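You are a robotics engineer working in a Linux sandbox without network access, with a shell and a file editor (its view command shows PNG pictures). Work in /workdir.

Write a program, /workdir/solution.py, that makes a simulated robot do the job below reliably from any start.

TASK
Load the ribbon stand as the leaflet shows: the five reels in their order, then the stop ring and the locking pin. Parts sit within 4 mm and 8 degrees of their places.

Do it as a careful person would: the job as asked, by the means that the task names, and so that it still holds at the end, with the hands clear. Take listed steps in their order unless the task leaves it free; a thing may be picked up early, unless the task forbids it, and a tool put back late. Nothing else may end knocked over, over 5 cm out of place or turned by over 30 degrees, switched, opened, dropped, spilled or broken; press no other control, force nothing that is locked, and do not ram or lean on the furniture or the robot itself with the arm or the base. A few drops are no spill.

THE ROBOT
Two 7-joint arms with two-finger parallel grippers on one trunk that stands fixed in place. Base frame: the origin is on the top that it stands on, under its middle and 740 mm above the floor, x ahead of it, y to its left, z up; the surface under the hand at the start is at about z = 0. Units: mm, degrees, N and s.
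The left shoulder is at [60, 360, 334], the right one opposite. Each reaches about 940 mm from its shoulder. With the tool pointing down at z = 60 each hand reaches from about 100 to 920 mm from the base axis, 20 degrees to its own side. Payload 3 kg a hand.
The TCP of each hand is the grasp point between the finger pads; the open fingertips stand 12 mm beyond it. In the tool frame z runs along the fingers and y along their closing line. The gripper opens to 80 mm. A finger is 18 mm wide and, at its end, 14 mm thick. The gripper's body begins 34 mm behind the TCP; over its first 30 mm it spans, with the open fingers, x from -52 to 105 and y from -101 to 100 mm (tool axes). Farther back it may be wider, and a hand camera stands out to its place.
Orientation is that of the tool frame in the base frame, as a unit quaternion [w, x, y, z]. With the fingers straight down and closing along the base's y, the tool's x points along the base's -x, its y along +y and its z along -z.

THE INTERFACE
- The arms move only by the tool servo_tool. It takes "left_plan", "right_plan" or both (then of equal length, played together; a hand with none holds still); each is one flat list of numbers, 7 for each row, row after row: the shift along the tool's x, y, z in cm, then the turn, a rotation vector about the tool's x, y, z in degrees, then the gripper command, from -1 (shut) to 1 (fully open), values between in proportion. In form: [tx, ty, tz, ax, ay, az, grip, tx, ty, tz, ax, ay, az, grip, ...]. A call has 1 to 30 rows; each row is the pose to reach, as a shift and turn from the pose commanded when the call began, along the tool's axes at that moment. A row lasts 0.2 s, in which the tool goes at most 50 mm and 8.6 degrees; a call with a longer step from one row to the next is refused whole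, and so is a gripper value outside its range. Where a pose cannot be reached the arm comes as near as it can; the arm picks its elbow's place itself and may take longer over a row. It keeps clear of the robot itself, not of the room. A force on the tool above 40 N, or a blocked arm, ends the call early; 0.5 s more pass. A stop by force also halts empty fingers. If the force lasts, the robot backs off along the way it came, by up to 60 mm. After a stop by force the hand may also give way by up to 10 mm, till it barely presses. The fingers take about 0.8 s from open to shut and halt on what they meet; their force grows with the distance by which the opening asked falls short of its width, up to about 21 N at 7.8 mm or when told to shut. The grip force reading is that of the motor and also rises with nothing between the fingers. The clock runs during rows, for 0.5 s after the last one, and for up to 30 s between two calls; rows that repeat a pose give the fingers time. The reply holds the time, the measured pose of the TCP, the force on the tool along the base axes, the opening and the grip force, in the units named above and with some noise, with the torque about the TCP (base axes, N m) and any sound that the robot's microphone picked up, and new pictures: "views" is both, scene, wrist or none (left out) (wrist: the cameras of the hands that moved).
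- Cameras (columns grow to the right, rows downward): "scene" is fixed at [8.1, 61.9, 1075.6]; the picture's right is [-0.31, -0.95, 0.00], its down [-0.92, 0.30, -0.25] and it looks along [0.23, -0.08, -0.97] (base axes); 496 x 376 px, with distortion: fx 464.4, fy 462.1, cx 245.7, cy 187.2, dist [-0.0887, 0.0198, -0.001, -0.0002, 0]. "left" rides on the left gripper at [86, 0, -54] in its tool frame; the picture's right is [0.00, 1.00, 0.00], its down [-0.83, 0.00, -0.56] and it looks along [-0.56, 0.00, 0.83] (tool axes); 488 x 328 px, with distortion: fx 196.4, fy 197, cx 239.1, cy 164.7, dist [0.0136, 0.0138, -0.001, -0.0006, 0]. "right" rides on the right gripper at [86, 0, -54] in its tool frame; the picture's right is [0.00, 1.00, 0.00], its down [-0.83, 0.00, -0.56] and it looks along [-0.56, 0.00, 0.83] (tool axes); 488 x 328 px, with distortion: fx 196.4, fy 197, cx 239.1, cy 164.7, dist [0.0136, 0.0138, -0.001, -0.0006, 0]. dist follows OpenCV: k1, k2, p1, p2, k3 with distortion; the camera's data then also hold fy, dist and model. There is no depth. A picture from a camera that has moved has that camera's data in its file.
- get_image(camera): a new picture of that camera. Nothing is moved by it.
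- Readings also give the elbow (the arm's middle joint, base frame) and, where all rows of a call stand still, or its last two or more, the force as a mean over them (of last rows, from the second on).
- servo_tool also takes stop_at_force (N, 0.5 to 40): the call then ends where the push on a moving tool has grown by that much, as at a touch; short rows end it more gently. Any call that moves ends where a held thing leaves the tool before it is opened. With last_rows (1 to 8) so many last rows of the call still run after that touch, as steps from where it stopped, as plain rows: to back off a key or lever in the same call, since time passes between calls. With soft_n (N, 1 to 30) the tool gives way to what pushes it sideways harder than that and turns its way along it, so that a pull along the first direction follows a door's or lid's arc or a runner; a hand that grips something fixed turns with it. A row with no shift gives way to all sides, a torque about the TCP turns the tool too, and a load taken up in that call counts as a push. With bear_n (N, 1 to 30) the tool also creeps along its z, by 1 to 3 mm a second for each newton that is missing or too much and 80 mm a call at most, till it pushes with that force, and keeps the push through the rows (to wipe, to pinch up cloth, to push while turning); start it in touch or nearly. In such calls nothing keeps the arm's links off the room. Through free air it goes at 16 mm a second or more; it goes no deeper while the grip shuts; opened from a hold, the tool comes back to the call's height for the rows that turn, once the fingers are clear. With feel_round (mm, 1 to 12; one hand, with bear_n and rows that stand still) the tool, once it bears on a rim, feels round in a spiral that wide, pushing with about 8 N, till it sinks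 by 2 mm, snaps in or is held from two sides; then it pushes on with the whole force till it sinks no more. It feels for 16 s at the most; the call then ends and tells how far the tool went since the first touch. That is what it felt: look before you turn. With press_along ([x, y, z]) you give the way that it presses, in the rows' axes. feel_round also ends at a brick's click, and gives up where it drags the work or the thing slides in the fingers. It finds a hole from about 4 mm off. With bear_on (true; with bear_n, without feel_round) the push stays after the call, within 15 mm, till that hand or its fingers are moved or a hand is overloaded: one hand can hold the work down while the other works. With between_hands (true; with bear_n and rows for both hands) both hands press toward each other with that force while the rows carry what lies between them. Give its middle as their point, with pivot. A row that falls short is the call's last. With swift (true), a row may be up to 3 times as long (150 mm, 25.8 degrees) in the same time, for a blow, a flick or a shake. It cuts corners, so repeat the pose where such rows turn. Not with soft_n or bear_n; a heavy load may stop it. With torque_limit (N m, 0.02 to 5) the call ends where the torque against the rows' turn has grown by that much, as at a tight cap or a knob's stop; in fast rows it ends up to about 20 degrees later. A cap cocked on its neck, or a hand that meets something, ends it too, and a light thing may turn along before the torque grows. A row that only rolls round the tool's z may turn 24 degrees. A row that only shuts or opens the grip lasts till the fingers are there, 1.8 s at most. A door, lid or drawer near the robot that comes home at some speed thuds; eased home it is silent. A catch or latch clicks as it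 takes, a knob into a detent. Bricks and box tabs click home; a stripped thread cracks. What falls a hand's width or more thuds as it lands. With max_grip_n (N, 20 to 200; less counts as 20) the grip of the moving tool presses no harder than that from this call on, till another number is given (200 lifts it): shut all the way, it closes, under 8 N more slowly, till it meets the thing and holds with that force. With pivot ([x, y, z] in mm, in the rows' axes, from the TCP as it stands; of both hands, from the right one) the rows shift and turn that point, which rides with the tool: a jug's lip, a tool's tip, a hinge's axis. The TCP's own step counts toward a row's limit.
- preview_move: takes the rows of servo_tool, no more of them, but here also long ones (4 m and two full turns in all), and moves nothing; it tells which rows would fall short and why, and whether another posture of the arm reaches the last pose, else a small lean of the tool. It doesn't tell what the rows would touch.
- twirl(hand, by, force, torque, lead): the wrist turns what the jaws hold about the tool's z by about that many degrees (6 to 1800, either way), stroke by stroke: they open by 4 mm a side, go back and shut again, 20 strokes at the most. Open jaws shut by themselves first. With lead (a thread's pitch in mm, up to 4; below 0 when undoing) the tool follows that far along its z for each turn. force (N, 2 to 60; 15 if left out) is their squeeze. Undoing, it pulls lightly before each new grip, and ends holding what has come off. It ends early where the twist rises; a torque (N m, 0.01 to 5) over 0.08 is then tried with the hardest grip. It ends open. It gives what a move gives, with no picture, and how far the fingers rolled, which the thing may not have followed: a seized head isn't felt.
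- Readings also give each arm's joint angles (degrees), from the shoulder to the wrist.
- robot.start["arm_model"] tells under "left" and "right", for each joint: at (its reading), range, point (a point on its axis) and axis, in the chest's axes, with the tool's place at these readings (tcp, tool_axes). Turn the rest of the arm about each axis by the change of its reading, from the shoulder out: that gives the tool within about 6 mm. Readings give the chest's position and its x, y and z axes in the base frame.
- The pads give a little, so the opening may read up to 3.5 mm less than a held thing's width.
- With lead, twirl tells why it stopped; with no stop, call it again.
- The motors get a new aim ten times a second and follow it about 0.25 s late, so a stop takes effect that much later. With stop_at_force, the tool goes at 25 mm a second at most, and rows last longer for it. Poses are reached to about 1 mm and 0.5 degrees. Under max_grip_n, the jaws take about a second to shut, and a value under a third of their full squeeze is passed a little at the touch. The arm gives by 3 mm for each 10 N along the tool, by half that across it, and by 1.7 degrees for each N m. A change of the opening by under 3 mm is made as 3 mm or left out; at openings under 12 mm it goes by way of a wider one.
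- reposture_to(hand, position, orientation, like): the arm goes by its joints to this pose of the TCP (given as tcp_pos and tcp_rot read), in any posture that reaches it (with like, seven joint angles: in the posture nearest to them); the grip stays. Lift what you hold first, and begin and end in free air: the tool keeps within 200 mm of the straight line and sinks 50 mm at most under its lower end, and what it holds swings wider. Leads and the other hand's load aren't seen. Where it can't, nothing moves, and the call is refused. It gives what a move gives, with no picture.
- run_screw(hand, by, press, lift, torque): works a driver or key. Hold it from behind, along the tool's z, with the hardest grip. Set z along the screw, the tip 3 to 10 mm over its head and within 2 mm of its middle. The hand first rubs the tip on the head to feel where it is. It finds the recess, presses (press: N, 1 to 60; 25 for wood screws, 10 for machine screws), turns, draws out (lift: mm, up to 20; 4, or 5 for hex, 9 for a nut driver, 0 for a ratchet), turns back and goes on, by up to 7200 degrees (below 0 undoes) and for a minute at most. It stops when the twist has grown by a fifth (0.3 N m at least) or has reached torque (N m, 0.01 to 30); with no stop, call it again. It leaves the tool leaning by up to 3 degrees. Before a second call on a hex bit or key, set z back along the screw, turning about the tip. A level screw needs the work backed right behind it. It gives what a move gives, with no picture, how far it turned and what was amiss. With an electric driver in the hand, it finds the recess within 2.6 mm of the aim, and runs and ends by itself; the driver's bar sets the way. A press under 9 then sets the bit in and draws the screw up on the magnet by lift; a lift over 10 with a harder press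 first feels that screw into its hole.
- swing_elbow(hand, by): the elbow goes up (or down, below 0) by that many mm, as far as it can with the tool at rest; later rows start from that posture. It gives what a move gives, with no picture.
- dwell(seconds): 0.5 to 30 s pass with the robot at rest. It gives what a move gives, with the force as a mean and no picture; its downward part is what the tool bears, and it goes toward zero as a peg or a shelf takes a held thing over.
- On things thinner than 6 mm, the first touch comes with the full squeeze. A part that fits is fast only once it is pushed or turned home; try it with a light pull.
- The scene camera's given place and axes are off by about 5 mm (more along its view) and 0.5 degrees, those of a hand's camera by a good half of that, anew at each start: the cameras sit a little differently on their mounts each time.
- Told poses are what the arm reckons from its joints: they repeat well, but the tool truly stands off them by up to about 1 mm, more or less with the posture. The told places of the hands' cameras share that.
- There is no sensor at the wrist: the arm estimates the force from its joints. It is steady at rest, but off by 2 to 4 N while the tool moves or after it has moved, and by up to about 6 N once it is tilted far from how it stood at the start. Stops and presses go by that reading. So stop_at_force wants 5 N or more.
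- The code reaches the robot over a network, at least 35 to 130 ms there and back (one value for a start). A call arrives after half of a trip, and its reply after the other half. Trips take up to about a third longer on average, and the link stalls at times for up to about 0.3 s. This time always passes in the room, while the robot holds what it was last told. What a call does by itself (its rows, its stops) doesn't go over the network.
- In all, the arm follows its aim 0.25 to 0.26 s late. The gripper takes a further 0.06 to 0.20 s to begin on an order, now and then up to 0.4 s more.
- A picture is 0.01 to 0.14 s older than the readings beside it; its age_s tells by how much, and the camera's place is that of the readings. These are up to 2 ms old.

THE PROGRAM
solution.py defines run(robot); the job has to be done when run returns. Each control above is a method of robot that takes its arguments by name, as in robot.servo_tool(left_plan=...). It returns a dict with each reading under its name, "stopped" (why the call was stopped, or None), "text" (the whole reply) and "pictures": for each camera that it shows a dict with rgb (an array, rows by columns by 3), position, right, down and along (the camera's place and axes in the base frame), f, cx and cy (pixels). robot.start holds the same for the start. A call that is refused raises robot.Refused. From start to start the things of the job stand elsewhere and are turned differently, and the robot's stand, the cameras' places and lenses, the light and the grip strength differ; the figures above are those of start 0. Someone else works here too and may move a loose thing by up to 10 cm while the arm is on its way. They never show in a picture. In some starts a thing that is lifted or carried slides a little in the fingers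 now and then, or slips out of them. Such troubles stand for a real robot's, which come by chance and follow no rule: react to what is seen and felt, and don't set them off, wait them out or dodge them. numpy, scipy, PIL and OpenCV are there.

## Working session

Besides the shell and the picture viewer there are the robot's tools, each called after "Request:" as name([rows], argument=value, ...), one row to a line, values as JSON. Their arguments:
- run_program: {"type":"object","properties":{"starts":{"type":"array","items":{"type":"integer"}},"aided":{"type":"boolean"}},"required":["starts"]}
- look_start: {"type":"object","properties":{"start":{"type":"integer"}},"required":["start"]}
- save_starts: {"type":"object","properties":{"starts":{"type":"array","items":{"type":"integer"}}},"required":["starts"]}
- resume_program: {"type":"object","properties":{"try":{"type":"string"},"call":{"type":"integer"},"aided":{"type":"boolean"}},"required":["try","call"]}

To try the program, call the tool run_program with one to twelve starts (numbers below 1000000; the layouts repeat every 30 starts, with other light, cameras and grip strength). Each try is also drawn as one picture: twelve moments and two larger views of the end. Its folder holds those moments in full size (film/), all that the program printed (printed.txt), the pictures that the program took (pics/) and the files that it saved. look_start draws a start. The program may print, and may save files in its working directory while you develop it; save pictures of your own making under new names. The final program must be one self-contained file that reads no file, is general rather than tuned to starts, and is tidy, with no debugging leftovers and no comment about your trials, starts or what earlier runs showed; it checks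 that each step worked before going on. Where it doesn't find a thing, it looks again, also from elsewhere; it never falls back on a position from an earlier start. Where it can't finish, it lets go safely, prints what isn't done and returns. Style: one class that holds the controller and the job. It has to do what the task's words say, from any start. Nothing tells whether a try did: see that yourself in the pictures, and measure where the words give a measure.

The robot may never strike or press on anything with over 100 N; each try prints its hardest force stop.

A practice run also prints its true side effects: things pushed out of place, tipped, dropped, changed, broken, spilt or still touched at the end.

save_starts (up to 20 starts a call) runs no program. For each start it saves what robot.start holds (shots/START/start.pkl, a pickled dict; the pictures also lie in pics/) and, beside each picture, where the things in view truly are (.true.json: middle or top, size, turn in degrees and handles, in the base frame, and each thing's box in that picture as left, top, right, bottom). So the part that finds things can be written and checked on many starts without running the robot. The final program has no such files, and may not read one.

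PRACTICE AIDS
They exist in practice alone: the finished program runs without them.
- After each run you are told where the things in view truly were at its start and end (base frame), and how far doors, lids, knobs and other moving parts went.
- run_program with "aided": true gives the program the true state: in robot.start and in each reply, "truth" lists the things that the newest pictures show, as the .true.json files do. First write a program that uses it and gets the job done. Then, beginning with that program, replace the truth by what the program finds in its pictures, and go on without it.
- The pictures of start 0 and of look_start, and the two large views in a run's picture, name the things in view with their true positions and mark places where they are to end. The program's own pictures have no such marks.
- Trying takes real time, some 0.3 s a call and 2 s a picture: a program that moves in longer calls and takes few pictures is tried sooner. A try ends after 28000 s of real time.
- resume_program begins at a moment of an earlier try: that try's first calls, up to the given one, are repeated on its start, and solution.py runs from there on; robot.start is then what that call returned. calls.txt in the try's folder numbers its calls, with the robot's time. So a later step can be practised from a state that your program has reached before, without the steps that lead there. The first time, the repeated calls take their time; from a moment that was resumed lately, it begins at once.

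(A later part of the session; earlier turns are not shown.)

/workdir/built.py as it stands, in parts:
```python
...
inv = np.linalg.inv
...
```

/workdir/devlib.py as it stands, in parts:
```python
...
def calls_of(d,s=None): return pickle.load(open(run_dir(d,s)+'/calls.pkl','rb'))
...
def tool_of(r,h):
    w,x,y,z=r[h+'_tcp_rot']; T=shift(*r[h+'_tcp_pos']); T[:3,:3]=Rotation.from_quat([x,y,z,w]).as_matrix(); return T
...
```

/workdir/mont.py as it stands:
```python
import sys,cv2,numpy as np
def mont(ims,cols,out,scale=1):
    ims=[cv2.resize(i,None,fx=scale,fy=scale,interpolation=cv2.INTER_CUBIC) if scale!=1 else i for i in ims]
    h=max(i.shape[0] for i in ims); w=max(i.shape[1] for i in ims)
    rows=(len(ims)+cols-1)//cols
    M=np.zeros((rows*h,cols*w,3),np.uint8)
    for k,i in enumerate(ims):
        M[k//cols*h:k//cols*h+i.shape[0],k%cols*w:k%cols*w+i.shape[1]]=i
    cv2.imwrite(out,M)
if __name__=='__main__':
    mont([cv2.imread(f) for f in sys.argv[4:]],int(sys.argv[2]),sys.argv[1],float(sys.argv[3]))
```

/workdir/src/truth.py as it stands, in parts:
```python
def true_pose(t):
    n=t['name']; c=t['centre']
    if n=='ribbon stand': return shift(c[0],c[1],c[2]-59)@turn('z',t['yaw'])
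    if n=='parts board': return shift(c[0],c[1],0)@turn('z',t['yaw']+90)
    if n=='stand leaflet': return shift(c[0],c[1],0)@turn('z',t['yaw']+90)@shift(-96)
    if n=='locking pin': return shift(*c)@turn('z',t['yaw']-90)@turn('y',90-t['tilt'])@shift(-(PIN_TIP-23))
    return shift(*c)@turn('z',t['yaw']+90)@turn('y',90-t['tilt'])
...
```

```bash
cd /workdir; cat src/log.py src/spy.py src/truth.py devlib.py c1.py c2.py
```

```text
np.set_printoptions(suppress=True,linewidth=200,precision=1)
def logged(L,robot):
    def wrap(name,after=None,before=None):
        f=getattr(L,name)
        def g(*a,**k):
            if before: before(*a,**k)
            r=f(*a,**k)
            if after: after(r,*a,**k)
            return r
        setattr(L,name,g)
    def located(P,item,views,play,seeds=None):
        kind={id(LOOSE):'loose',id(FURNITURE):'furn',id(HELD):'held',id(SLIDING):'rod'}[id(play)]+('*' if seeds is None else '')
        if kind.endswith('*') and P is not None and not robot.truth: return
        sh,ra,ar,fits=getattr(L,'last',(0,0,0,0)); msg='   [%d] %s %s n%d share %.2f ratio %.2f area %d %s'%(len(robot.calls),kind,item.name,len(views),sh,ra,ar,[float(f) for f in fits] if fits else '')
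        if P is None: msg+=' REJECTED'
        elif seeds is not None and kind!='rod': msg+=' d%s'%step_between(seeds[0],P)
        elif kind=='rod': msg+=' seat%s'%step_between(L.seat(item),P)
        t=robot.truth.get(true_name(item))
        if P is not None and t and item.name not in('board','leaflet'):
            c=(P@shift(PIN_TIP-23))[:3,3] if item is L.pin else (P@shift(z=59))[:3,3] if item is L.stand else P[:3,3]
            msg+=' ERR%s'%(c-t['centre'])+(' yaw %.1f'%((heading(P)-t['yaw']+180)%360-180) if item is L.stand else ' tilt %.1f/%d'%(np.degrees(np.arccos(np.clip(-P[2,0],-1,1))),t['tilt']))
        print(msg)
    wrap('locate',located)
    def felt(r,goal,touch=None,stride=5.):
        if touch and (r or stride<5):
            print('   [%d] glide %s left %s force %s'%(len(robot.calls),'STOP' if r else 'ok',(goal-L.tool())[:3,3],np.array(L.reading[L.hand+'_ft_force'])))
    wrap('glide',felt)
    def head(name):
        def f(*a):
            msg='[%d] t%.0f %s'%(len(robot.calls),L.reading['time'],name)
            for x in a:
                if hasattr(x,'name'): msg+=' '+x.name
                elif hasattr(x,'cost'):
                    msg+=' %s cost %.1f'%(x.hand,x.cost)
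                    if hasattr(x,'opening'): msg+=' key %s open %.0f tool z %s'%(np.array(x.grip.key),x.opening,x.grip.tool[:3,2]*10)
            print(msg)
        return f
    for n in 'survey pick hang insert_pin push_home set_down release clear_away'.split(): wrap(n,before=head(n))
    return L
def body(robot):
    L=logged(Loader(robot),robot)
    try: L.run()
    finally: pickle.dump([(it.name,it.pose) for it in [L.leaflet]+L.boards+[L.stand]+L.parts],open('world.pkl','wb'))
run=spied(body)


import pickle, time, traceback
class Spy:
    def __init__(s,robot):
        s.r=robot; s.start=robot.start; s.Refused=robot.Refused; s.calls=[]; s.truth={}; s.boards=[]; s.note(robot.start)
    def note(s,rep):
        for t in rep.get('truth') or []:
            if t['name']=='parts board':
                s.boards=[b for b in s.boards if norm(np.subtract(b['centre'],t['centre']))>120]+[t]
            else: s.truth[t['name']]=t
    def __getattr__(s,name):
        f=getattr(s.r,name)
        def g(**kw):
            try: rep=f(**kw)
            except s.Refused as e:
                s.calls.append((name,kw,str(e))); print('REFUSED',name,e); raise
            s.calls.append((name,kw,rep)); s.note(rep)
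            if rep.get("stopped") and "as much as was asked" not in rep["stopped"]: print('  [%d] stopped:'%len(s.calls),rep['stopped'][:200])
            elif 'out of reach' in rep.get('text',''): print('  [%d] text:'%len(s.calls),[l for l in rep['text'].splitlines() if 'out of reach' in l])
            return rep
        return g
    def save(s): pickle.dump((s.start,s.calls),open('calls.pkl','wb'))
def spied(body):
    def run(robot):
        spy=Spy(robot); t=time.time(); c=time.process_time()
        try: body(spy)
        except Exception: print(traceback.format_exc())
        spy.save(); print('real %.0f cpu %.0f calls %d pics %d'%(time.time()-t,time.process_time()-c,len(spy.calls),sum(c[0]=='get_image' for c in spy.calls)))
    return run
def true_pose(t):
    n=t['name']; c=t['centre']
    if n=='ribbon stand': return shift(c[0],c[1],c[2]-59)@turn('z',t['yaw'])
    if n=='parts board': return shift(c[0],c[1],0)@turn('z',t['yaw']+90)
    if n=='stand leaflet': return shift(c[0],c[1],0)@turn('z',t['yaw']+90)@shift(-96)
    if n=='locking pin': return shift(*c)@turn('z',t['yaw']-90)@turn('y',90-t['tilt'])@shift(-(PIN_TIP-23))
    return shift(*c)@turn('z',t['yaw']+90)@turn('y',90-t['tilt'])
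def true_name(item): return {'stand':'ribbon stand','leaflet':'stand leaflet','board':'parts board'}.get(item.name,item.name.replace(' reel',' ribbon reel'))

import pickle,json,time,sys,glob,os
def source(files='a_space b_shapes c_vision d_arm e_job f_job g_job'.split()):
    import os
    return ''.join(open(f'/workdir/src/{f}.py').read() for f in files if os.path.exists(f'/workdir/src/{f}.py'))
exec(compile(source(),'/workdir/built.py','exec')); open('/workdir/built.py','w').write(source())
from mont import mont
exec(open('/workdir/src/truth.py').read())
def view_of(pic,tool=np.eye(4),opening=80,mount=np.eye(4)):
    told=inv(tool)@told_eye(pic); v=make_view(pic,Record(told=told,place=told@mount,gains=np.ones(3,np.float32)),opening); v.rgb=pic['rgb']; return v
def grid_rays(v,sc=2):
    H,W=v.image.shape[:2]; uv=np.stack(np.meshgrid((np.arange(W*sc)+.5)/sc-.5,(np.arange(H*sc)+.5)/sc-.5),-1)
    K=np.array([[v.focal[0],0,v.centre[0]],[0,v.focal[1],v.centre[1]],[0,0,1]])
    p=cv2.undistortPoints(uv.reshape(-1,1,2),K,np.array(v.dist)).reshape(uv.shape)
    return np.dstack([p,np.ones(p.shape[:2])])@v.eye[:3,:3].T
def big(v,sc=2): return cv2.resize(v.rgb[:,:,::-1],None,fx=sc,fy=sc,interpolation=cv2.INTER_CUBIC)
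def overlay(v,solids,sc=2,im=None,col=(255,0,255)):
    im=big(v,sc) if im is None else im; R=grid_rays(v,sc)
    for s in solids:
        m=np.isfinite(first_hit([s],v.eye[:3,3],R)).astype(np.uint8); im[(m-cv2.erode(m,np.ones((3,3))))>0]=col
    return im
def run_dir(d,s=None): return sorted(glob.glob('/workdir/runs/%s_start%s'%('*' if d is None else '%03d'%d,'*' if s is None else s)))[0]
def calls_of(d,s=None): return pickle.load(open(run_dir(d,s)+'/calls.pkl','rb'))
def load_run(d,s=None,mounts=None):
    st,C=calls_of(d,s); last=st; V=[]
    for i,(n,k,r) in enumerate(C):
        if isinstance(r,str): continue
        if n=='get_image':
            h=k['camera']
            if h=='scene': continue
            w,x,y,z=last[h+'_tcp_rot']; T=shift(*last[h+'_tcp_pos']); T[:3,:3]=Rotation.from_quat([x,y,z,w]).as_matrix()
            v=view_of(r['pictures'][h],T,last[h+'_gripper_width'],nudge((mounts or {}).get(h,np.zeros(6)))); v.hand=h; v.call=i+1; v.width=last[h+'_gripper_width']; v.pic=r['pictures'][h]
            v.truth={t['name']:t for t in r.get('truth') or []}; v.boards=[t for t in r.get('truth') or [] if t['name']=='parts board']; V.append(v)
        elif 'time' in r: last=r
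    return V
def show(v,item,pose,others=[],sc=4,half=60,im=None):
    pts,uv,n,ln=outline(item,pose,v,others); im=big(v,sc) if im is None else im
    for p in uv: cv2.circle(im,tuple(np.round(((p+.5)*sc-.5)*16).astype(int)),16,(255,0,255),-1,cv2.LINE_AA,4)
    if not half: return im
    c=np.clip(uv.mean(0) if len(uv) else v.centre,half,np.array(v.image.shape[1::-1])-half).astype(int)
    return im[(c[1]-half)*sc:(c[1]+half)*sc,(c[0]-half)*sc:(c[0]+half)*sc]

def tool_of(r,h):
    w,x,y,z=r[h+'_tcp_rot']; T=shift(*r[h+'_tcp_pos']); T[:3,:3]=Rotation.from_quat([x,y,z,w]).as_matrix(); return T
def cal_run(d,s=None):
    """views of a run, calibrated as the program does"""
    st,C=calls_of(d,s); V=load_run(d,s); cams={}
    for h in HANDS:
        told=inv(tool_of(st,h))@told_eye(st['pictures'][h]); cam=cams[h]=Record(told=told,place=told,gains=np.ones(3,np.float32))
        f=f'/workdir/v/cam_{run_dir(d,s).split("start")[-1]}_{h}.pkl'
        if os.path.exists(f): cams[h]=pickle.load(open(f,'rb')); continue
        cam.share=calibrate(cam,[make_view(v.pic,cam,v.width) for v in V[:4] if v.hand==h],80.); pickle.dump(cam,open(f,'wb'))
    for v in V: vars(v).update(vars(make_view(v.pic,cams[v.hand],v.width)))
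    return V,cams,st
PAL=np.array([(0,0,255),(0,215,255),(0,140,0),(200,120,255),(255,60,0),(0,60,130),(0,255,150),(0,130,255),(150,200,235),(40,40,40),(255,255,255),(0,0,0),(170,200,150)],np.float32)
def classes(v):
    m=v.maps.copy(); m[WHITE]=0; m[BRASS]*=.45; return (PAL[m.argmax(0)]*m.max(0)[...,None]+(1-m.max(0)[...,None])*np.array([128,0,128])).astype(np.uint8)
from devlib import *
np.set_printoptions(suppress=True,linewidth=190,precision=2)
d,s,a,b=map(int,sys.argv[1:5]); st,C=calls_of(d,s); last=st
for i,(n,k,r) in enumerate(C):
    if isinstance(r,str) or 'time' not in r or n=='get_image':
        if a<=i+1<=b: print(i+1,n)
        continue
    if a<=i+1<=b:
        if n=='servo_tool':
            h='left' if 'left_plan' in k else 'right'; P=np.array(k[h+'_plan']).reshape(-1,7); ask=P[-1,:6]*[10,10,10,1,1,1]; T=tool_of(last,h)
            got=step_between(T,tool_of(r,h)); R=T[:3,:3]
            tr={t['name']:t for t in r.get('truth') or []}; t=tr.get(sys.argv[5]) if len(sys.argv)>5 else None
            print(i+1,len(P),'ask',R@ask[:3],ask[3:],'got',R@got[:3],got[3:],'F',np.array(r[h+'_ft_force']),'STOP' if r['stopped'] else '',(t['centre'],t['tilt'],t['yaw']) if t else '')
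        else: print(i+1,n)
    last=r
from devlib import *
d,s=map(int,sys.argv[1:3]); st,C=calls_of(d,s); prev={}
for i,(n,k,r) in enumerate(C):
    if isinstance(r,str): continue
    for t in r.get('truth') or []:
        if t['name'] in sys.argv[3:]:
            x=(t['centre'],t['tilt'],t['yaw'])
            if prev.get(t['name'])!=x: print(i+1,n,t['name'],x)
            prev[t['name']]=x
```

```bash
cd /workdir; ls runs/016_start0 runs/016_start0/film; cat runs/016_start0/printed.txt | cut -c1-220 | tail -70
```

```text
runs/016_start0:
calls.pkl
calls.txt
film
film.png
pics
printed.txt
solution.py
world.pkl

runs/016_start0/film:
00_0s.png
01_28s.png
02_66s.png
03_88s.png
04_115s.png
05_165s.png
06_213s.png
07_297s.png
08_372s.png
09_473s.png
10_665s.png
11_708s.png
   [267] furn board n5 share 0.67 ratio 0.96 area 19871 [0.67, 0.69] d[ 0.  -0.3 -0.9 -0.2 -0.1 -0.1]
Setback: there is no room for the fingers round the locking pin.
[267] t422 pick locking pin right cost 7.3 key [30  0] open 36 tool z [ 5.  -1.7 -8.5]
   [270] loose locking pin n1 share 0.80 ratio 0.88 area 332 [0.8, 0.74, 0.8, 0.76] d[ 1.2  0.9 -1.2 -0.  -0.   0.1] ERR[ 1.7 -0.1 12.1] tilt 90.0/90
   [270] furn board n5 share 0.66 ratio 0.97 area 18806 [0.66, 0.69] d[-0.  -0.1 -1.  -0.2 -0.   0.1]
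   [272] loose locking pin n2 share 0.75 ratio 0.91 area 847 [0.64, 0.75, 0.75, 0.78] d[-0.6 -0.1 -6.   0.   0.   0.1] ERR[ 1.1 -0.2  6.1] tilt 90.0/90
Setback: there is no room for the fingers round the locking pin.
[274] t434 pick locking pin left cost 5.6 key [270.   0.] open 62 tool z [ -0.  -0. -10.]
   [280] loose locking pin n1 share 0.94 ratio 0.86 area 395 [0.94, 0.63, 0.95, 0.6] d[-0.8 -2.9 -2.1 -0.  -0.   0.7] ERR[ 0.4 -2.9  4. ] tilt 90.0/90
   [280] furn board n5 share 0.68 ratio 1.00 area 27480 [0.68, 0.68] d[-0.  -1.6 -1.3 -0.1  0.1  0. ]
   [282] loose locking pin n2 share 0.90 ratio 0.89 area 883 [0.9, 0.77, 0.91, 0.81] d[-0.2  1.  -2.   0.   0.  -0.9] ERR[ 0.1 -2.2  1.9] tilt 89.9/90
   [284] loose locking pin n3 share 0.82 ratio 0.85 area 1614 [0.82, 0.64, 0.88, 0.65] d[-0.3  0.8 -1.3  0.   0.2 -0.5] ERR[-0.2 -1.5  0.6] tilt 89.8/90
[288] t471 set_down
   [291] glide STOP left [  0.    0.5 -11.6] force [-1.  -0.9  0.6]
[291] t482 release
[293] t485 pick locking pin right cost 7.5 key [40  0] open 36 tool z [ 0.  -6.5 -7.6]
   [299] loose locking pin n1 share 0.88 ratio 0.90 area 277 [0.88, 0.9, 0.89, 0.87] d[ 1.5  1.9 -0.7  0.   0.2  0.4] ERR[ 0.9 -1.5 -0.1] tilt 90.0/90
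   [301] loose locking pin n2 share 0.43 ratio -0.73 area 870 [0.43, 0.35, 0.43, 0.5] REJECTED
   [301] loose* locking pin n1 share 0.63 ratio 0.88 area 1177 [0.55, 0.51, 0.63, 0.5] ERR[ 3.6 -2.   6.8] tilt 94.5/90
Setback: the locking pin has moved.
[303] t505 pick locking pin left cost 8.5 key [112.5   0. ] open 60 tool z [  0.  -0. -10.]
   [309] loose locking pin n1 share 0.94 ratio 0.92 area 393 [0.9, 0.94, 0.87, 0.85] d[-1.8 -1.3 -2.4 -0.1  4.5 -1.4] ERR[ 1.9 -0.5  3.2] tilt 90.0/90
   [311] loose locking pin n2 share 0.93 ratio 0.95 area 957 [0.93, 0.93, 0.93, 0.91] d[ 0.4 -0.5 -2.2 -0.   0.  -0.7] ERR[ 1.2 -0.9  1. ] tilt 90.0/90
   [313] loose locking pin n3 share 0.87 ratio 0.92 area 2200 [0.87, 0.88, 0.88, 0.87] d[-0.   0.1  0.   0.   0.  -0.2] ERR[ 1.3 -0.9  1. ] tilt 90.0/90
Setback: the fingers did not close on the locking pin.
[318] t544 pick locking pin left cost 5.5 key [90.  0.] open 62 tool z [ -0.  -0. -10.]
   [321] loose locking pin n1 share 0.99 ratio 0.95 area 381 [0.99, 0.99, 0.98, 0.83] d[ 5.  -0.1 -1.2  0.  -0.  -5.1] ERR[ 0.9 -0.8 -0.2] tilt 90.0/90
   [323] loose locking pin n2 share 0.90 ratio 0.97 area 989 [0.9, 0.91, 0.9, 0.89] d[ 0.3  0.4  0.6  0.  -0.  -1.4] ERR[ 1.  -1.1  0.4] tilt 90.0/90
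   [326] loose locking pin n3 share 0.84 ratio 0.94 area 2310 [0.84, 0.84, 0.85, 0.85] d[ 0.1 -0.2 -0.5 -0.   0.  -0.3] ERR[ 0.8 -1.2 -0.1] tilt 90.0/90
[332] t580 set_down
   [335] glide STOP left [ -0.9   0.2 -12.2] force [-0.9 -1.3  3.3]
[335] t590 release
[337] t593 pick locking pin right cost 8.6 key [35  0] open 36 tool z [ 0.  -5.7 -8.2]
   [343] loose locking pin n1 share 0.90 ratio 0.95 area 283 [0.9, 0.89, 0.9, 0.84] d[ 1.  -0.8 -0.7 -0.  -0.   0.7] ERR[ 0.3 -1.6 -1. ] tilt 90.0/90
   [345] loose locking pin n2 share 0.85 ratio 0.98 area 886 [0.85, 0.83, 0.85, 0.82] d[-0.3 -0.5 -0.5  0.   0.   0.3] ERR[-0.1 -1.3 -1.5] tilt 90.0/90
   [347] loose locking pin n3 share 0.72 ratio 0.95 area 2015 [0.72, 0.69, 0.73, 0.64] d[-0.  -0.1  1.4 -0.  -0.   0.1] ERR[-0.2 -1.3 -0.1] tilt 90.0/90
[351] t619 insert_pin right cost 0.5
   [353] held locking pin n1 share 0.89 ratio 0.82 area 2025 [0.89, 0.92] d[-0.5 -0.   0.2 -0.   0.3 -0.4] ERR[ 0.7 -0.2 -0.5] tilt 0.9/0
   [353] furn stand n1 share 0.96 ratio 0.42 area 10987 [0.96, 0.38] d[ 0.6 -1.1  0.6 -0.  -0.1 -0.1] ERR[ 0.  -1.7  0.6] yaw -0.2
   [356] held locking pin n1 share 0.91 ratio 0.81 area 1987 [0.91, 0.89] d[-0.   0.  -0.1  0.   0.  -0.2] ERR[ 0.6 -0.4 -0.8] tilt 0.1/0
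   [356] furn stand n2 share 0.89 ratio 0.61 area 14877 [0.89, 0.47] d[ 0.5 -0.1  0.6 -0.2 -0.2 -0.2] ERR[ 0.3 -1.4  0.6] yaw -0.3
Setback: the hand fell short of its goal.
[362] t633 insert_pin right cost 0.4
   [364] held locking pin n1 share 0.82 ratio 0.80 area 2027 [0.82, 0.72] d[ 0.   0.   0.2 -0.   0.3  0. ] ERR[ 1.3 -0.3  0. ] tilt 0.3/1
   [364] furn stand n1 share 0.94 ratio 0.36 area 11582 [0.94, 0.53] d[-0.1  0.1  0.5 -0.1 -0.2 -0. ] ERR[ 0.2 -1.5  0.5] yaw -0.4
   [366] held locking pin n1 share 0.84 ratio 0.75 area 2030 [0.84, 0.79] d[ 0.1 -0.   0.1 -0.  -0.2  0. ] ERR[ 1.  -0.5 -0.1] tilt 0.4/1
   [366] furn stand n2 share 0.87 ratio 0.41 area 16085 [0.87, 0.38] d[ 0.5  0.2  0.7 -0.  -0.2  0. ] ERR[ 0.4 -1.1  0.7] yaw -0.3
   [371] held locking pin n1 share 0.81 ratio 0.74 area 2041 [0.81, 0.73] d[ 0.1 -0.   0.2  0.  -0.3  0.1] ERR[ 0.8  0.  -0.8] tilt 0.5/1
   [371] furn stand n3 share 0.91 ratio 0.42 area 18040 [0.91, 0.37] d[ 0.1 -0.1  0.8 -0.1 -0.2 -0. ] ERR[ 0.5 -1.1  0.8] yaw -0.3
   [380] glide STOP left [ -0.4  -0.  -13.7] force [-0.6  0.8 -1. ]
   [385] glide STOP left [ 0.2 -0.1 -3.1] force [-2.3  1.4  0.2]
[385] t656 release
[387] t658 push_home locking pin
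   [390] furn stand n1 share 0.85 ratio 0.35 area 23382 [0.85, 0.2] d[-1.1  0.8  0.5  0.   0.   0.3] ERR[-0.5 -1.1  0.5] yaw -0.1
   [390] rod locking pin n1 share 0.55 ratio 0.78 area 716 [0.55, 0.57] seat[-2.7 -1.5 -0.4  0.  -0.9  0.7] ERR[-1.1 -0.8  2. ] tilt 1.2/6
   [394] glide STOP left [ 0.4 -1.  -4.1] force [-1.9 -0.8 -0.1]
[396] t675 push_home locking pin
   [399] furn stand n1 share 0.96 ratio 0.49 area 20768 [0.96, 0.96] d[ 0.4 -0.5  0.2 -0.2  0.1 -0.2] ERR[ 0.  -0.9  0.2] yaw -0.3
   [399] rod locking pin n1 share 0.72 ratio 0.82 area 699 [0.72, 0.7] seat[-2.7 -0.8  0.4 -0.  -0.6 -0. ] ERR[-0.4  0.3  1.7] tilt 0.5/6
   [403] glide STOP left [-0.6 -0.7 -4.3] force [-1.5  0.6 -0.6]
[405] t686 push_home locking pin
   [408] furn stand n1 share 0.98 ratio 0.33 area 22683 [0.98, 0.16] d[-0.   0.6  0.3  0.   0.   0.2] ERR[-0.2 -0.7  0.3] yaw -0.1
   [408] rod locking pin n1 share 0.68 ratio 0.79 area 696 [0.68, 0.61] seat[-2.4 -1.7 -0.5 -0.  -0.2 -0.1] ERR[-0.9 -0.9  1.6] tilt 0.2/6
   [412] glide STOP left [-0.8  0.1 -4.4] force [-0.9  0.5 -0.6]
[414] t698 push_home locking pin
   [417] furn stand n1 share 0.95 ratio 0.46 area 20605 [0.95, 0.96] d[ 0.1 -0.1  0.5  0.1 -0.  -0.1] ERR[-0.2 -0.8  0.5] yaw -0.1
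   [417] rod locking pin n1 share 0.67 ratio 0.87 area 626 [0.67, 0.67] seat[ 3.7 -0.5 -0.   0.   0.4  0. ] ERR[-1.2 -0.  -4.4] tilt 0.4/6
[417] t703 clear_away
The stand is loaded.
real 592 cpu 101 calls 419 pics 82
```

View /workdir/start0/pics/000_scene.png

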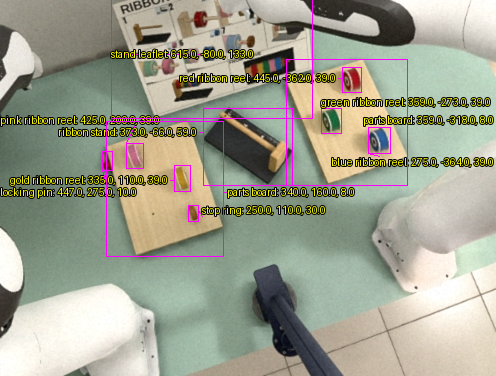

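```bash
cd /workdir; export OMP_NUM_THREADS=1 OPENBLAS_NUM_THREADS=1; python3 c1.py 16 0 215 236 "ribbon stand"; python3 c2.py 16 0 "ribbon stand" "locking pin" | tail -30
```

```text
215 reposture_to
216 reposture_to
217 get_image
218 reposture_to
219 get_image
220 reposture_to
221 get_image
222 16 ask [  0.75   0.22 -78.58] [0.31 0.62 0.73] got [  0.8   0.6 -79. ] [0.38 0.66 0.57] F [-0.8  0.8 -1.2]  ([373.0, -66.0, 59.0], 0, 35.0)
223 get_image
224 3 ask [-9.05 -6.71  1.03] [-0.3  -0.81  0.22] got [-9.2 -7.2  1.7] [-0.28 -0.89  0.38] F [-1.3  1.6 -1.3]  ([373.0, -66.0, 59.0], 0, 35.0)
225 1 ask [ 0.15  0.49 -0.67] [-0.03  0.08 -0.17] got [ 0.   0.  -0.1] [ 0.08  0.17 -0.05] F [-1.3  1.5 -1. ]  ([373.0, -66.0, 59.0], 0, 35.0)
226 1 ask [ 0.15  0.49 -0.57] [-0.11 -0.09 -0.12] got [ 0.2  1.3 -1.1] [0. 0. 0.] F [-1.5  1.3 -0.8]  ([373.0, -66.0, 59.0], 0, 35.0)
227 1 ask [-0.05 -0.81  0.53] [-0.11 -0.09 -0.12] got [-0.2 -1.3 -0.2] [-0.32 -0.23 -0.28] F [-1.2  1.1 -0.9]  ([373.0, -66.0, 59.0], 0, 35.0)
228 8 ask [-19.51 -13.27   0.81] [0.21 0.14 0.16] got [-19.4 -12.9   0.5] [0.19 0.3  0.04] F [-1.5  2.1 -4.4]  ([373.0, -66.0, 59.0], 0, 35.0)
229 10 ask [ 0. -0. -9.] [-0.  0.  0.] got [ 0.2 -0.  -1. ] [ 0.01  0.04 -0.1 ] F [-2.6  0.9  0. ] STOP ([373.0, -66.0, 59.0], 0, 35.0)
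230 2 ask [0. 0. 0.] [0. 0. 0.] got [ 0.  -0.1 -0. ] [ 0.  0. -0.] F [-2.6  1.3 -0.4]  ([373.0, -66.0, 59.0], 0, 35.0)
231 4 ask [ 0.   0.  79.4] [ 0.  0. -0.] got [-0.2  0.2 79.6] [ 0.12 -0.11  0.07] F [-1.8  0.7 -1.1]  ([372.0, -61.0, 59.0], 0, 38.0)
232 reposture_to
233 2 ask [0. 0. 0.] [0. 0. 0.] got [-0.1  0.  -0. ] [-0. -0.  0.] F [-1.3  0.3 -1.6]  ([372.0, -61.0, 59.0], 0, 38.0)
234 get_image
235 reposture_to
236 reposture_to
354 servo_tool locking pin ([423.0, -23.0, 141.0], 1, 106.0)
355 servo_tool locking pin ([422.0, -24.0, 141.0], 0, 106.0)
357 servo_tool locking pin ([422.0, -24.0, 132.0], 0, 106.0)
358 servo_tool locking pin ([422.0, -23.0, 132.0], 0, 105.0)
359 servo_tool locking pin ([422.0, -23.0, 132.0], 1, 105.0)
360 servo_tool locking pin ([422.0, -24.0, 133.0], 1, 105.0)
361 servo_tool locking pin ([422.0, -23.0, 141.0], 0, 106.0)
362 servo_tool locking pin ([422.0, -24.0, 163.0], 0, 106.0)
363 reposture_to locking pin ([422.0, -24.0, 180.0], 1, 120.0)
365 servo_tool locking pin ([422.0, -23.0, 141.0], 1, 120.0)
367 servo_tool locking pin ([423.0, -23.0, 132.0], 1, 121.0)
368 servo_tool locking pin ([423.0, -23.0, 131.0], 1, 120.0)
369 servo_tool locking pin ([422.0, -24.0, 132.0], 1, 120.0)
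370 servo_tool locking pin ([423.0, -23.0, 132.0], 1, 120.0)
372 servo_tool locking pin ([422.0, -24.0, 130.0], 1, 120.0)
373 servo_tool locking pin ([423.0, -24.0, 129.0], 0, 120.0)
374 servo_tool locking pin ([422.0, -24.0, 128.0], 0, 120.0)
375 servo_tool locking pin ([422.0, -23.0, 130.0], 0, 120.0)
376 servo_tool locking pin ([422.0, -24.0, 128.0], 0, 120.0)
377 servo_tool locking pin ([423.0, -24.0, 129.0], 0, 120.0)
378 servo_tool locking pin ([422.0, -23.0, 128.0], 0, 120.0)
380 servo_tool locking pin ([423.0, -24.0, 125.0], 0, 120.0)
381 servo_tool locking pin ([422.0, -23.0, 130.0], 1, 120.0)
382 servo_tool locking pin ([423.0, -22.0, 128.0], 0, 120.0)
383 servo_tool locking pin ([423.0, -23.0, 128.0], 0, 120.0)
384 servo_tool locking pin ([423.0, -22.0, 128.0], 0, 120.0)
385 servo_tool locking pin ([423.0, -22.0, 114.0], 1, 120.0)
386 servo_tool locking pin ([424.0, -23.0, 114.0], 6, 120.0)
412 servo_tool locking pin ([424.0, -23.0, 114.0], 7, 120.0)
413 servo_tool locking pin ([424.0, -23.0, 114.0], 6, 120.0)
```

View /workdir/runs/016_start0/film.png

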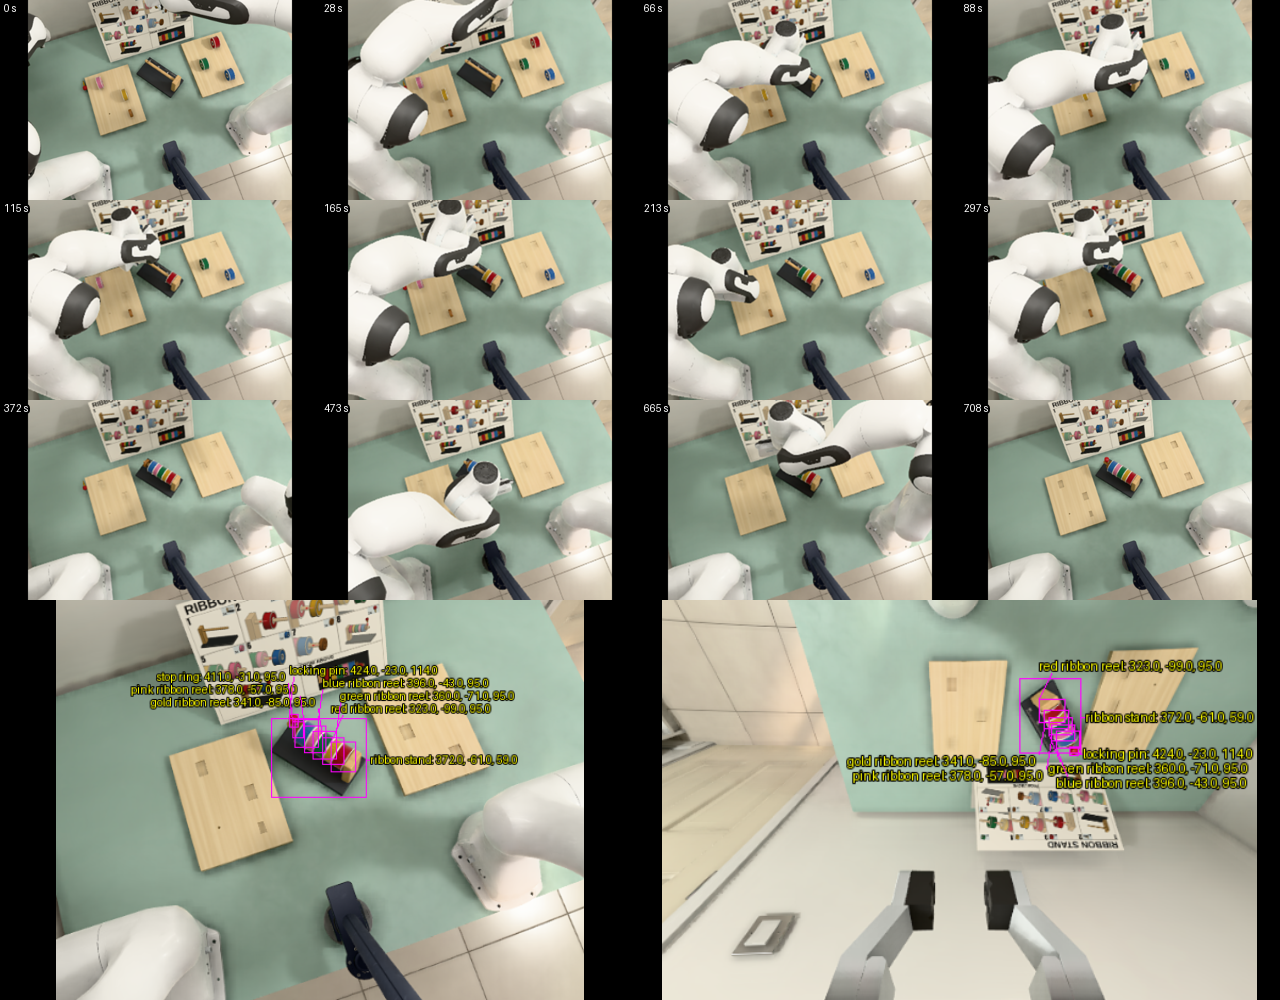

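```bash
cd /workdir; export OMP_NUM_THREADS=1 OPENBLAS_NUM_THREADS=1; cat > d1.py <<'E'
from devlib import *
np.set_printoptions(suppress=True,linewidth=190,precision=2)
st,C=calls_of(16,0)
for i in (229,230,231):
    n,k,r=C[i-1]; h='left' if 'left_plan' in k else 'right'; T=tool_of(r,h); tr={t['name']:t for t in r['truth']}
    S=true_pose(tr['ribbon stand']); print(i,h,r[h+'_gripper_width']); print(inv(S)@T); print((inv(S)@true_pose(tr['stop ring']))[:3,3])
E
python3 d1.py; grep -n "Setback\|^\[\|REJ\|REFU\|text:" runs/016_start2/printed.txt | cut -c1-200
```

```text
229 right 35.5
[[-1.   -0.    0.04 64.36]
 [ 0.02  0.71  0.7  -0.14]
 [-0.03  0.7  -0.71 95.6 ]
 [ 0.    0.    0.    1.  ]]
[66.03  0.15 96.  ]
230 right 45.4
[[-1.   -0.    0.04 64.3 ]
 [ 0.02  0.71  0.7  -0.22]
 [-0.03  0.7  -0.71 95.6 ]
 [ 0.    0.    0.    1.  ]]
[66.03  0.15 95.  ]
231 right 45.4
[[ -1.     0.03   0.08  61.88]
 [  0.08   0.71   0.7   -7.86]
 [ -0.03   0.7   -0.71 175.2 ]
 [  0.     0.     0.     1.  ]]
[64.82  0.12 95.  ]
1:[4] t7 survey
13:[13] t16 pick red reel left cost 0.4 key [0 0] open 72 tool z [ -0.   0. -10.]
17:[27] t47 hang red reel left cost 0.3
24:[36] t62 release
25:[38] t65 push_home red reel
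29:[46] t81 push_home red reel
32:[49] t83 pick gold reel right cost 1.6 key [0 0] open 72 tool z [ -0.  -0. -10.]
36:[63] t106 hang gold reel right cost 0.2
43:[73] t120 release
44:[75] t123 push_home gold reel
48:[83] t138 push_home gold reel
51:[86] t140 pick green reel left cost 1.5 key [0 0] open 72 tool z [ -0.   0. -10.]
55:[100] t164 hang green reel left cost 0.3
60:Setback: the hand fell short of its goal.
61:[110] t178 hang green reel left cost 0.3
66:Setback: the hand fell short of its goal.
67:[120] t189 hang green reel left cost 0.1
74:[128] t201 release
75:[130] t203 push_home green reel
79:[138] t218 push_home green reel
82:[141] t221 pick pink reel left cost 1.5 key [0 0] open 72 tool z [  0.   0. -10.]
87:[152] t241 hang pink reel left cost 0.4
94:[162] t258 release
95:[164] t260 push_home pink reel
99:[172] t274 push_home pink reel
102:[175] t276 pick blue reel left cost 0.4 key [0 0] open 72 tool z [ -0.   0. -10.]
103:REFUSED reposture_to it found no way there; nothing moved
104:Setback: the robot refused a move: it found no way there; nothing moved.
105:[177] t278 pick blue reel left cost 0.9 key [0 0] open 72 tool z [ -0.   0. -10.]
106:REFUSED reposture_to it found no way there; nothing moved
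107:Setback: the robot refused a move: it found no way there; nothing moved.
108:[178] t278 pick blue reel left cost 1.1 key [0 0] open 72 tool z [ -0.   0. -10.]
109:REFUSED reposture_to it found no way there; nothing moved
110:Setback: the robot refused a move: it found no way there; nothing moved.
111:[179] t278 pick blue reel left cost 1.4 key [0 0] open 72 tool z [ -0.   0. -10.]
112:REFUSED reposture_to it found no way there; nothing moved
113:Setback: the robot refused a move: it found no way there; nothing moved.
114:[180] t278 pick blue reel left cost 2.3 key [0 0] open 72 tool z [ -0.   0. -10.]
115:REFUSED reposture_to it found no way there; nothing moved
116:Setback: the robot refused a move: it found no way there; nothing moved.
117:[181] t278 pick blue reel left cost 1.7 key [0 0] open 72 tool z [ -0.   0. -10.]
121:[192] t302 hang blue reel left cost 1.9
128:[203] t322 release
129:[205] t325 push_home blue reel
133:[213] t342 push_home blue reel
136:[219] t353 pick stop ring right cost 0.9 key [0 0] open 52 tool z [  0.   0. -10.]
141:[230] t370 hang stop ring right cost 0.6
145:   [234] furn stand n2 share 0.39 ratio 0.01 area 34902 [0.39, 0.24] REJECTED
146:Setback: the stand is not seen where it was.
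147:[236] t383 survey
155:[241] t391 hang stop ring right cost 0.3
159:   [245] furn stand n2 share 0.82 ratio 0.00 area 31886 [0.82, 0.46] REJECTED
160:Setback: the stand is not seen where it was.
161:[247] t401 survey
169:[253] t410 hang stop ring right cost 1.6
171:   [255] furn stand n1 share 0.28 ratio 0.21 area 19493 [0.12, 0.28] REJECTED
172:Setback: the stand is not seen where it was.
173:[255] t415 survey
181:[259] t420 hang stop ring right cost 1.3
185:   [263] furn stand n2 share 0.85 ratio 0.00 area 34500 [0.85, 0.45] REJECTED
186:Setback: the stand is not seen where it was.
187:[265] t431 survey
195:[270] t439 set_down
197:[273] t458 release
198:[275] t461 pick stop ring right cost 1.6 key [12  0] open 52 tool z [-0.  -2.1 -9.8]
201:   [282] loose stop ring n3 share 0.88 ratio 0.05 area 4710 [0.88, 0.87, 0.87, 0.41] REJECTED
202:   [282] loose* stop ring n1 share 0.27 ratio 0.00 area 3483 [0.27, 0.23, 0.11, 0.21] REJECTED
203:Setback: the stop ring is not seen where it was.
204:[284] t476 survey
209:   [298] loose* stop ring n4 share 0.48 ratio -0.00 area 72 [0.48, 0.26, 0.51, 0.35] REJECTED
210:   [298] rod stop ring n4 share 0.51 ratio -0.60 area 138 [0.51, 0.0] REJECTED
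212:Setback: the stop ring was not found.
213:[298] t495 survey
218:   [307] loose* stop ring n4 share 0.80 ratio 0.13 area 774 [0.8, 0.8, 0.8, 0.8] REJECTED
219:   [307] rod stop ring n4 share 0.46 ratio -0.60 area 37 [0.46, 0.0] REJECTED
221:Setback: the stop ring was not found.
222:[307] t510 survey
223:   [316] furn* leaflet n4 share 0.42 ratio 0.67 area 31604 [0.42, 0.48] REJECTED
227:   [316] loose* stop ring n4 share 0.90 ratio 0.07 area 661 [0.9, 0.92, 0.89, 0.92] REJECTED
228:   [316] rod stop ring n4 share 0.56 ratio -0.59 area 138 [0.56, 0.0] REJECTED
230:Setback: the stop ring was not found.
231:[316] t531 survey
236:   [326] loose* stop ring n4 share 0.45 ratio -0.01 area 151 [0.34, 0.32, 0.38, 0.45] REJECTED
237:   [326] rod stop ring n4 share 0.48 ratio -0.60 area 58 [0.48, 0.0] REJECTED
239:Setback: the stop ring was not found.
240:[326] t550 survey
245:   [335] loose* stop ring n4 share 0.80 ratio 0.12 area 777 [0.8, 0.79, 0.81, 0.81] REJECTED
246:   [335] rod stop ring n4 share 0.48 ratio -0.60 area 102 [0.48, 0.0] REJECTED
248:Setback: the stop ring was not found.
249:[335] t565 survey
254:   [344] loose* stop ring n4 share 0.94 ratio 0.10 area 675 [0.76, 0.94, 0.77, 0.95] REJECTED
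255:   [344] rod stop ring n4 share 0.56 ratio -0.57 area 129 [0.56, 0.0] REJECTED
257:Setback: the stop ring was not found.
258:[344] t584 survey
263:   [355] loose* stop ring n4 share 0.49 ratio 0.00 area 103 [0.49, 0.36, 0.51, 0.37] REJECTED
264:   [355] rod stop ring n4 share 0.43 ratio -0.60 area 135 [0.43, 0.0] REJECTED
266:Setback: the stop ring was not found.
267:[355] t603 survey
272:   [364] loose* stop ring n4 share 0.86 ratio 0.12 area 778 [0.86, 0.82, 0.86, 0.8] REJECTED
273:   [364] rod stop ring n4 share 0.45 ratio -0.60 area 51 [0.45, 0.0] REJECTED
275:Setback: the stop ring was not found.
276:[364] t617 clear_away
```

```bash
cd /workdir; grep -n "Setback\|^\[\|REJ\|REFU\|text:" runs/016_start11/printed.txt | cut -c1-260; echo; grep -n "Setback\|^\[\|REJ\|REFU\|text:" runs/016_start0/printed.txt | cut -c1-160
```

```text
1:[4] t7 survey
13:[13] t17 pick red reel left cost 1.6 key [0 0] open 72 tool z [ 2.1  0.  -9.8]
17:[25] t45 hang red reel left cost 0.2
24:[36] t61 release
25:[38] t64 push_home red reel
29:[46] t79 push_home red reel
32:[48] t80 pick gold reel right cost 1.6 key [0 0] open 72 tool z [ -0.  -0. -10.]
36:[62] t105 hang gold reel right cost 0.2
43:[72] t119 release
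44:[74] t121 push_home gold reel
48:[85] t142 push_home gold reel
51:[87] t143 pick green reel left cost 0.3 key [0 0] open 72 tool z [ -0.   0. -10.]
55:[98] t162 hang green reel left cost 0.2
62:[108] t177 release
63:[110] t179 push_home green reel
67:[118] t194 push_home green reel
70:[121] t195 pick pink reel left cost 1.3 key [0 0] open 72 tool z [ -0.  -0. -10.]
74:[132] t216 hang pink reel left cost 0.4
81:[139] t229 release
82:[141] t231 push_home pink reel
86:[149] t245 push_home pink reel
89:[152] t247 pick blue reel left cost 0.3 key [0 0] open 72 tool z [ -0.   0. -10.]
90:REFUSED reposture_to it found no way there; nothing moved
91:Setback: the robot refused a move: it found no way there; nothing moved.
92:[154] t249 pick blue reel left cost 0.8 key [0 0] open 72 tool z [ -0.   0. -10.]
93:REFUSED reposture_to it found no way there; nothing moved
94:Setback: the robot refused a move: it found no way there; nothing moved.
95:[155] t249 pick blue reel left cost 1.3 key [0 0] open 72 tool z [ -0.   0. -10.]
96:REFUSED reposture_to it found no way there; nothing moved
97:Setback: the robot refused a move: it found no way there; nothing moved.
98:[156] t249 pick blue reel left cost 1.5 key [0 0] open 72 tool z [ -0.   0. -10.]
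99:REFUSED reposture_to it found no way there; nothing moved
100:Setback: the robot refused a move: it found no way there; nothing moved.
101:[157] t249 pick blue reel left cost 2.7 key [0 0] open 72 tool z [ -0.   0. -10.]
103:  [161] text: ["left hand out of reach, approached as far as the arm can: row 15 (row 15: the arm would meet the robot's body; short by 6.0 mm and 0.0 degrees)"]
104:  [162] text: ["left hand out of reach, approached as far as the arm can: row 1 (row 1: the arm would meet the robot's body; short by 4.0 mm and 0.0 degrees)"]
105:  [163] text: ["left hand out of reach, approached as far as the arm can: row 1 (row 1: the arm would meet the robot's body; short by 5.0 mm and 0.0 degrees)"]
106:  [164] text: ["left hand out of reach, approached as far as the arm can: row 1 (row 1: the arm would meet the robot's body; short by 5.0 mm and 0.0 degrees)"]
107:Setback: the hand fell short of its goal.
108:[165] t266 pick blue reel left cost 3.2 key [12  0] open 72 tool z [-0.  -2.1 -9.8]
110:  [169] text: ["left hand out of reach, approached as far as the arm can: row 15 (row 15: the arm would meet the robot's body; short by 5.0 mm and 0.0 degrees)"]
111:  [170] text: ["left hand out of reach, approached as far as the arm can: row 1 (row 1: the arm would meet the robot's body; short by 3.0 mm and 0.0 degrees)"]
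112:  [171] text: ["left hand out of reach, approached as far as the arm can: row 1 (row 1: the arm would meet the robot's body; short by 4.0 mm and 0.0 degrees)"]
113:  [172] text: ["left hand out of reach, approached as far as the arm can: row 1 (row 1: the arm would meet the robot's body; short by 4.0 mm and 0.0 degrees)"]
114:Setback: the hand fell short of its goal.
115:[173] t276 pick blue reel left cost 3.2 key [0 0] open 72 tool z [ -0.  -0. -10.]
117:  [177] text: ["left hand out of reach, approached as far as the arm can: row 15 (row 15: the arm would meet the robot's body; short by 5.0 mm and 0.0 degrees)"]
118:  [178] text: ["left hand out of reach, approached as far as the arm can: row 1 (row 1: the arm would meet the robot's body; short by 4.0 mm and 0.0 degrees)"]
119:  [179] text: ["left hand out of reach, approached as far as the arm can: row 1 (row 1: the arm would meet the robot's body; short by 5.0 mm and 0.0 degrees)"]
120:  [180] text: ["left hand out of reach, approached as far as the arm can: row 1 (row 1: the arm would meet the robot's body; short by 5.0 mm and 0.0 degrees)"]
121:Setback: the hand fell short of its goal.
122:[181] t287 pick blue reel left cost 2.9 key [12  0] open 72 tool z [ 0.   2.1 -9.8]
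123:REFUSED reposture_to it found no way there; nothing moved
124:Setback: the robot refused a move: it found no way there; nothing moved.
125:[182] t287 pick blue reel left cost 2.2 key [0 0] open 72 tool z [ -0.  -0. -10.]
126:REFUSED reposture_to it found no way there; nothing moved
127:Setback: the robot refused a move: it found no way there; nothing moved.
128:[183] t287 pick blue reel left cost 3.4 key [12  0] open 72 tool z [-0.  -2.1 -9.8]
130:  [187] text: ["left hand out of reach, approached as far as the arm can: row 15 (row 15: the arm would meet the robot's body; short by 4.0 mm and 0.0 degrees)"]
131:  [188] text: ["left hand out of reach, approached as far as the arm can: row 1 (row 1: the arm would meet the robot's body; short by 5.0 mm and 0.0 degrees)"]
132:  [189] text: ["left hand out of reach, approached as far as the arm can: row 1 (row 1: the arm would meet the robot's body; short by 5.0 mm and 0.0 degrees)"]
133:  [190] text: ["left hand out of reach, approached as far as the arm can: row 1 (row 1: the arm would meet the robot's body; short by 5.0 mm and 0.0 degrees)"]
134:Setback: the hand fell short of its goal.
135:[191] t300 pick blue reel left cost 3.6 key [12  0] open 72 tool z [ 0.   2.1 -9.8]
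136:REFUSED reposture_to it found no way there; nothing moved
137:Setback: the robot refused a move: it found no way there; nothing moved.
138:[192] t300 pick blue reel left cost 1.6 key [0 0] open 72 tool z [ -0.  -0. -10.]
139:REFUSED reposture_to it found no way there; nothing moved
140:Setback: the robot refused a move: it found no way there; nothing moved.
141:[193] t300 pick blue reel left cost 3.5 key [0 0] open 72 tool z [ -0.  -0. -10.]
143:  [197] text: ["left hand out of reach, approached as far as the arm can: row 15 (row 15: the arm would meet the robot's body; short by 5.0 mm and 0.0 degrees)"]
144:  [198] text: ["left hand out of reach, approached as far as the arm can: row 1 (row 1: the arm would meet the robot's body; short by 5.0 mm and 0.0 degrees)"]
145:  [199] text: ["left hand out of reach, approached as far as the arm can: row 1 (row 1: the arm would meet the robot's body; short by 5.0 mm and 0.0 degrees)"]
146:  [200] text: ["left hand out of reach, approached as far as the arm can: row 1 (row 1: the arm would meet the robot's body; short by 5.0 mm and 0.0 degrees)"]
147:Setback: the hand fell short of its goal.
148:[200] t312 clear_away

1:[4] t7 survey
13:[13] t17 pick red reel left cost 1.7 key [0 0] open 72 tool z [ 2.1 -0.  -9.8]
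17:[31] t51 hang red reel left cost 0.3
24:[42] t68 release
25:[44] t70 push_home red reel
29:[52] t86 push_home red reel
32:[55] t88 pick gold reel left cost 1.4 key [12  0] open 72 tool z [-0.   2.1 -9.8]
37:[66] t107 hang gold reel left cost 0.5
44:[74] t121 release
45:[76] t124 push_home gold reel
49:[84] t139 push_home gold reel
52:[87] t141 pick green reel left cost 0.4 key [0 0] open 72 tool z [ -0.   0. -10.]
56:[100] t162 hang green reel left cost 0.3
63:[110] t178 release
64:[112] t180 push_home green reel
68:[120] t194 push_home green reel
71:[123] t196 pick pink reel left cost 0.9 key [0 0] open 72 tool z [ -0.  -0. -10.]
76:[135] t218 hang pink reel left cost 0.4
83:[145] t235 release
84:[147] t237 push_home pink reel
88:[155] t251 push_home pink reel
91:[158] t253 pick blue reel left cost 0.4 key [0 0] open 72 tool z [ -0.   0. -10.]
95:[170] t272 hang blue reel left cost 0.2
102:[181] t288 release
103:[183] t291 push_home blue reel
107:[191] t303 push_home blue reel
110:[193] t304 pick stop ring right cost 1.5 key [0 0] open 52 tool z [ -0.   0. -10.]
114:[208] t328 hang stop ring right cost 0.1
118:   [212] furn stand n2 share 0.93 ratio 0.00 area 33724 [0.93, 0.43] REJECTED
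119:Setback: the stand is not seen where it was.
120:[214] t336 survey
123:   [219] furn* leaflet n2 share 0.26 ratio 0.71 area 7845 [0.26, 0.28] REJECTED
128:[219] t343 hang stop ring right cost 4.5
135:[229] t360 release
136:[231] t363 push_home stop ring
137:   [234] furn stand n1 share 0.52 ratio 0.10 area 18050 [0.52, 0.57] REJECTED
138:Setback: the stand is not seen where it was.
139:[234] t366 survey
144:   [247] loose* stop ring n4 share 0.00 ratio 0.00 area 0 [0.0, 0.0, 0.0, 0.0] REJECTED
147:[247] t384 push_home stop ring
151:[255] t402 push_home stop ring
154:[258] t408 pick locking pin right cost 7.9 key [40  0] open 36 tool z [ 5.8 -3.1 -7.5]
156:Setback: the locking pin has moved.
157:[264] t419 pick locking pin right cost 6.0 key [40  0] open 36 tool z [ 6.4  0.1 -7.7]
160:Setback: there is no room for the fingers round the locking pin.
161:[267] t422 pick locking pin right cost 7.3 key [30  0] open 36 tool z [ 5.  -1.7 -8.5]
165:Setback: there is no room for the fingers round the locking pin.
166:[274] t434 pick locking pin left cost 5.6 key [270.   0.] open 62 tool z [ -0.  -0. -10.]
171:[288] t471 set_down
173:[291] t482 release
174:[293] t485 pick locking pin right cost 7.5 key [40  0] open 36 tool z [ 0.  -6.5 -7.6]
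176:   [301] loose locking pin n2 share 0.43 ratio -0.73 area 870 [0.43, 0.35, 0.43, 0.5] REJECTED
178:Setback: the locking pin has moved.
179:[303] t505 pick locking pin left cost 8.5 key [112.5   0. ] open 60 tool z [  0.  -0. -10.]
183:Setback: the fingers did not close on the locking pin.
184:[318] t544 pick locking pin left cost 5.5 key [90.  0.] open 62 tool z [ -0.  -0. -10.]
188:[332] t580 set_down
190:[335] t590 release
191:[337] t593 pick locking pin right cost 8.6 key [35  0] open 36 tool z [ 0.  -5.7 -8.2]
195:[351] t619 insert_pin right cost 0.5
200:Setback: the hand fell short of its goal.
201:[362] t633 insert_pin right cost 0.4
210:[385] t656 release
211:[387] t658 push_home locking pin
215:[396] t675 push_home locking pin
219:[405] t686 push_home locking pin
223:[414] t698 push_home locking pin
226:[417] t703 clear_away
```

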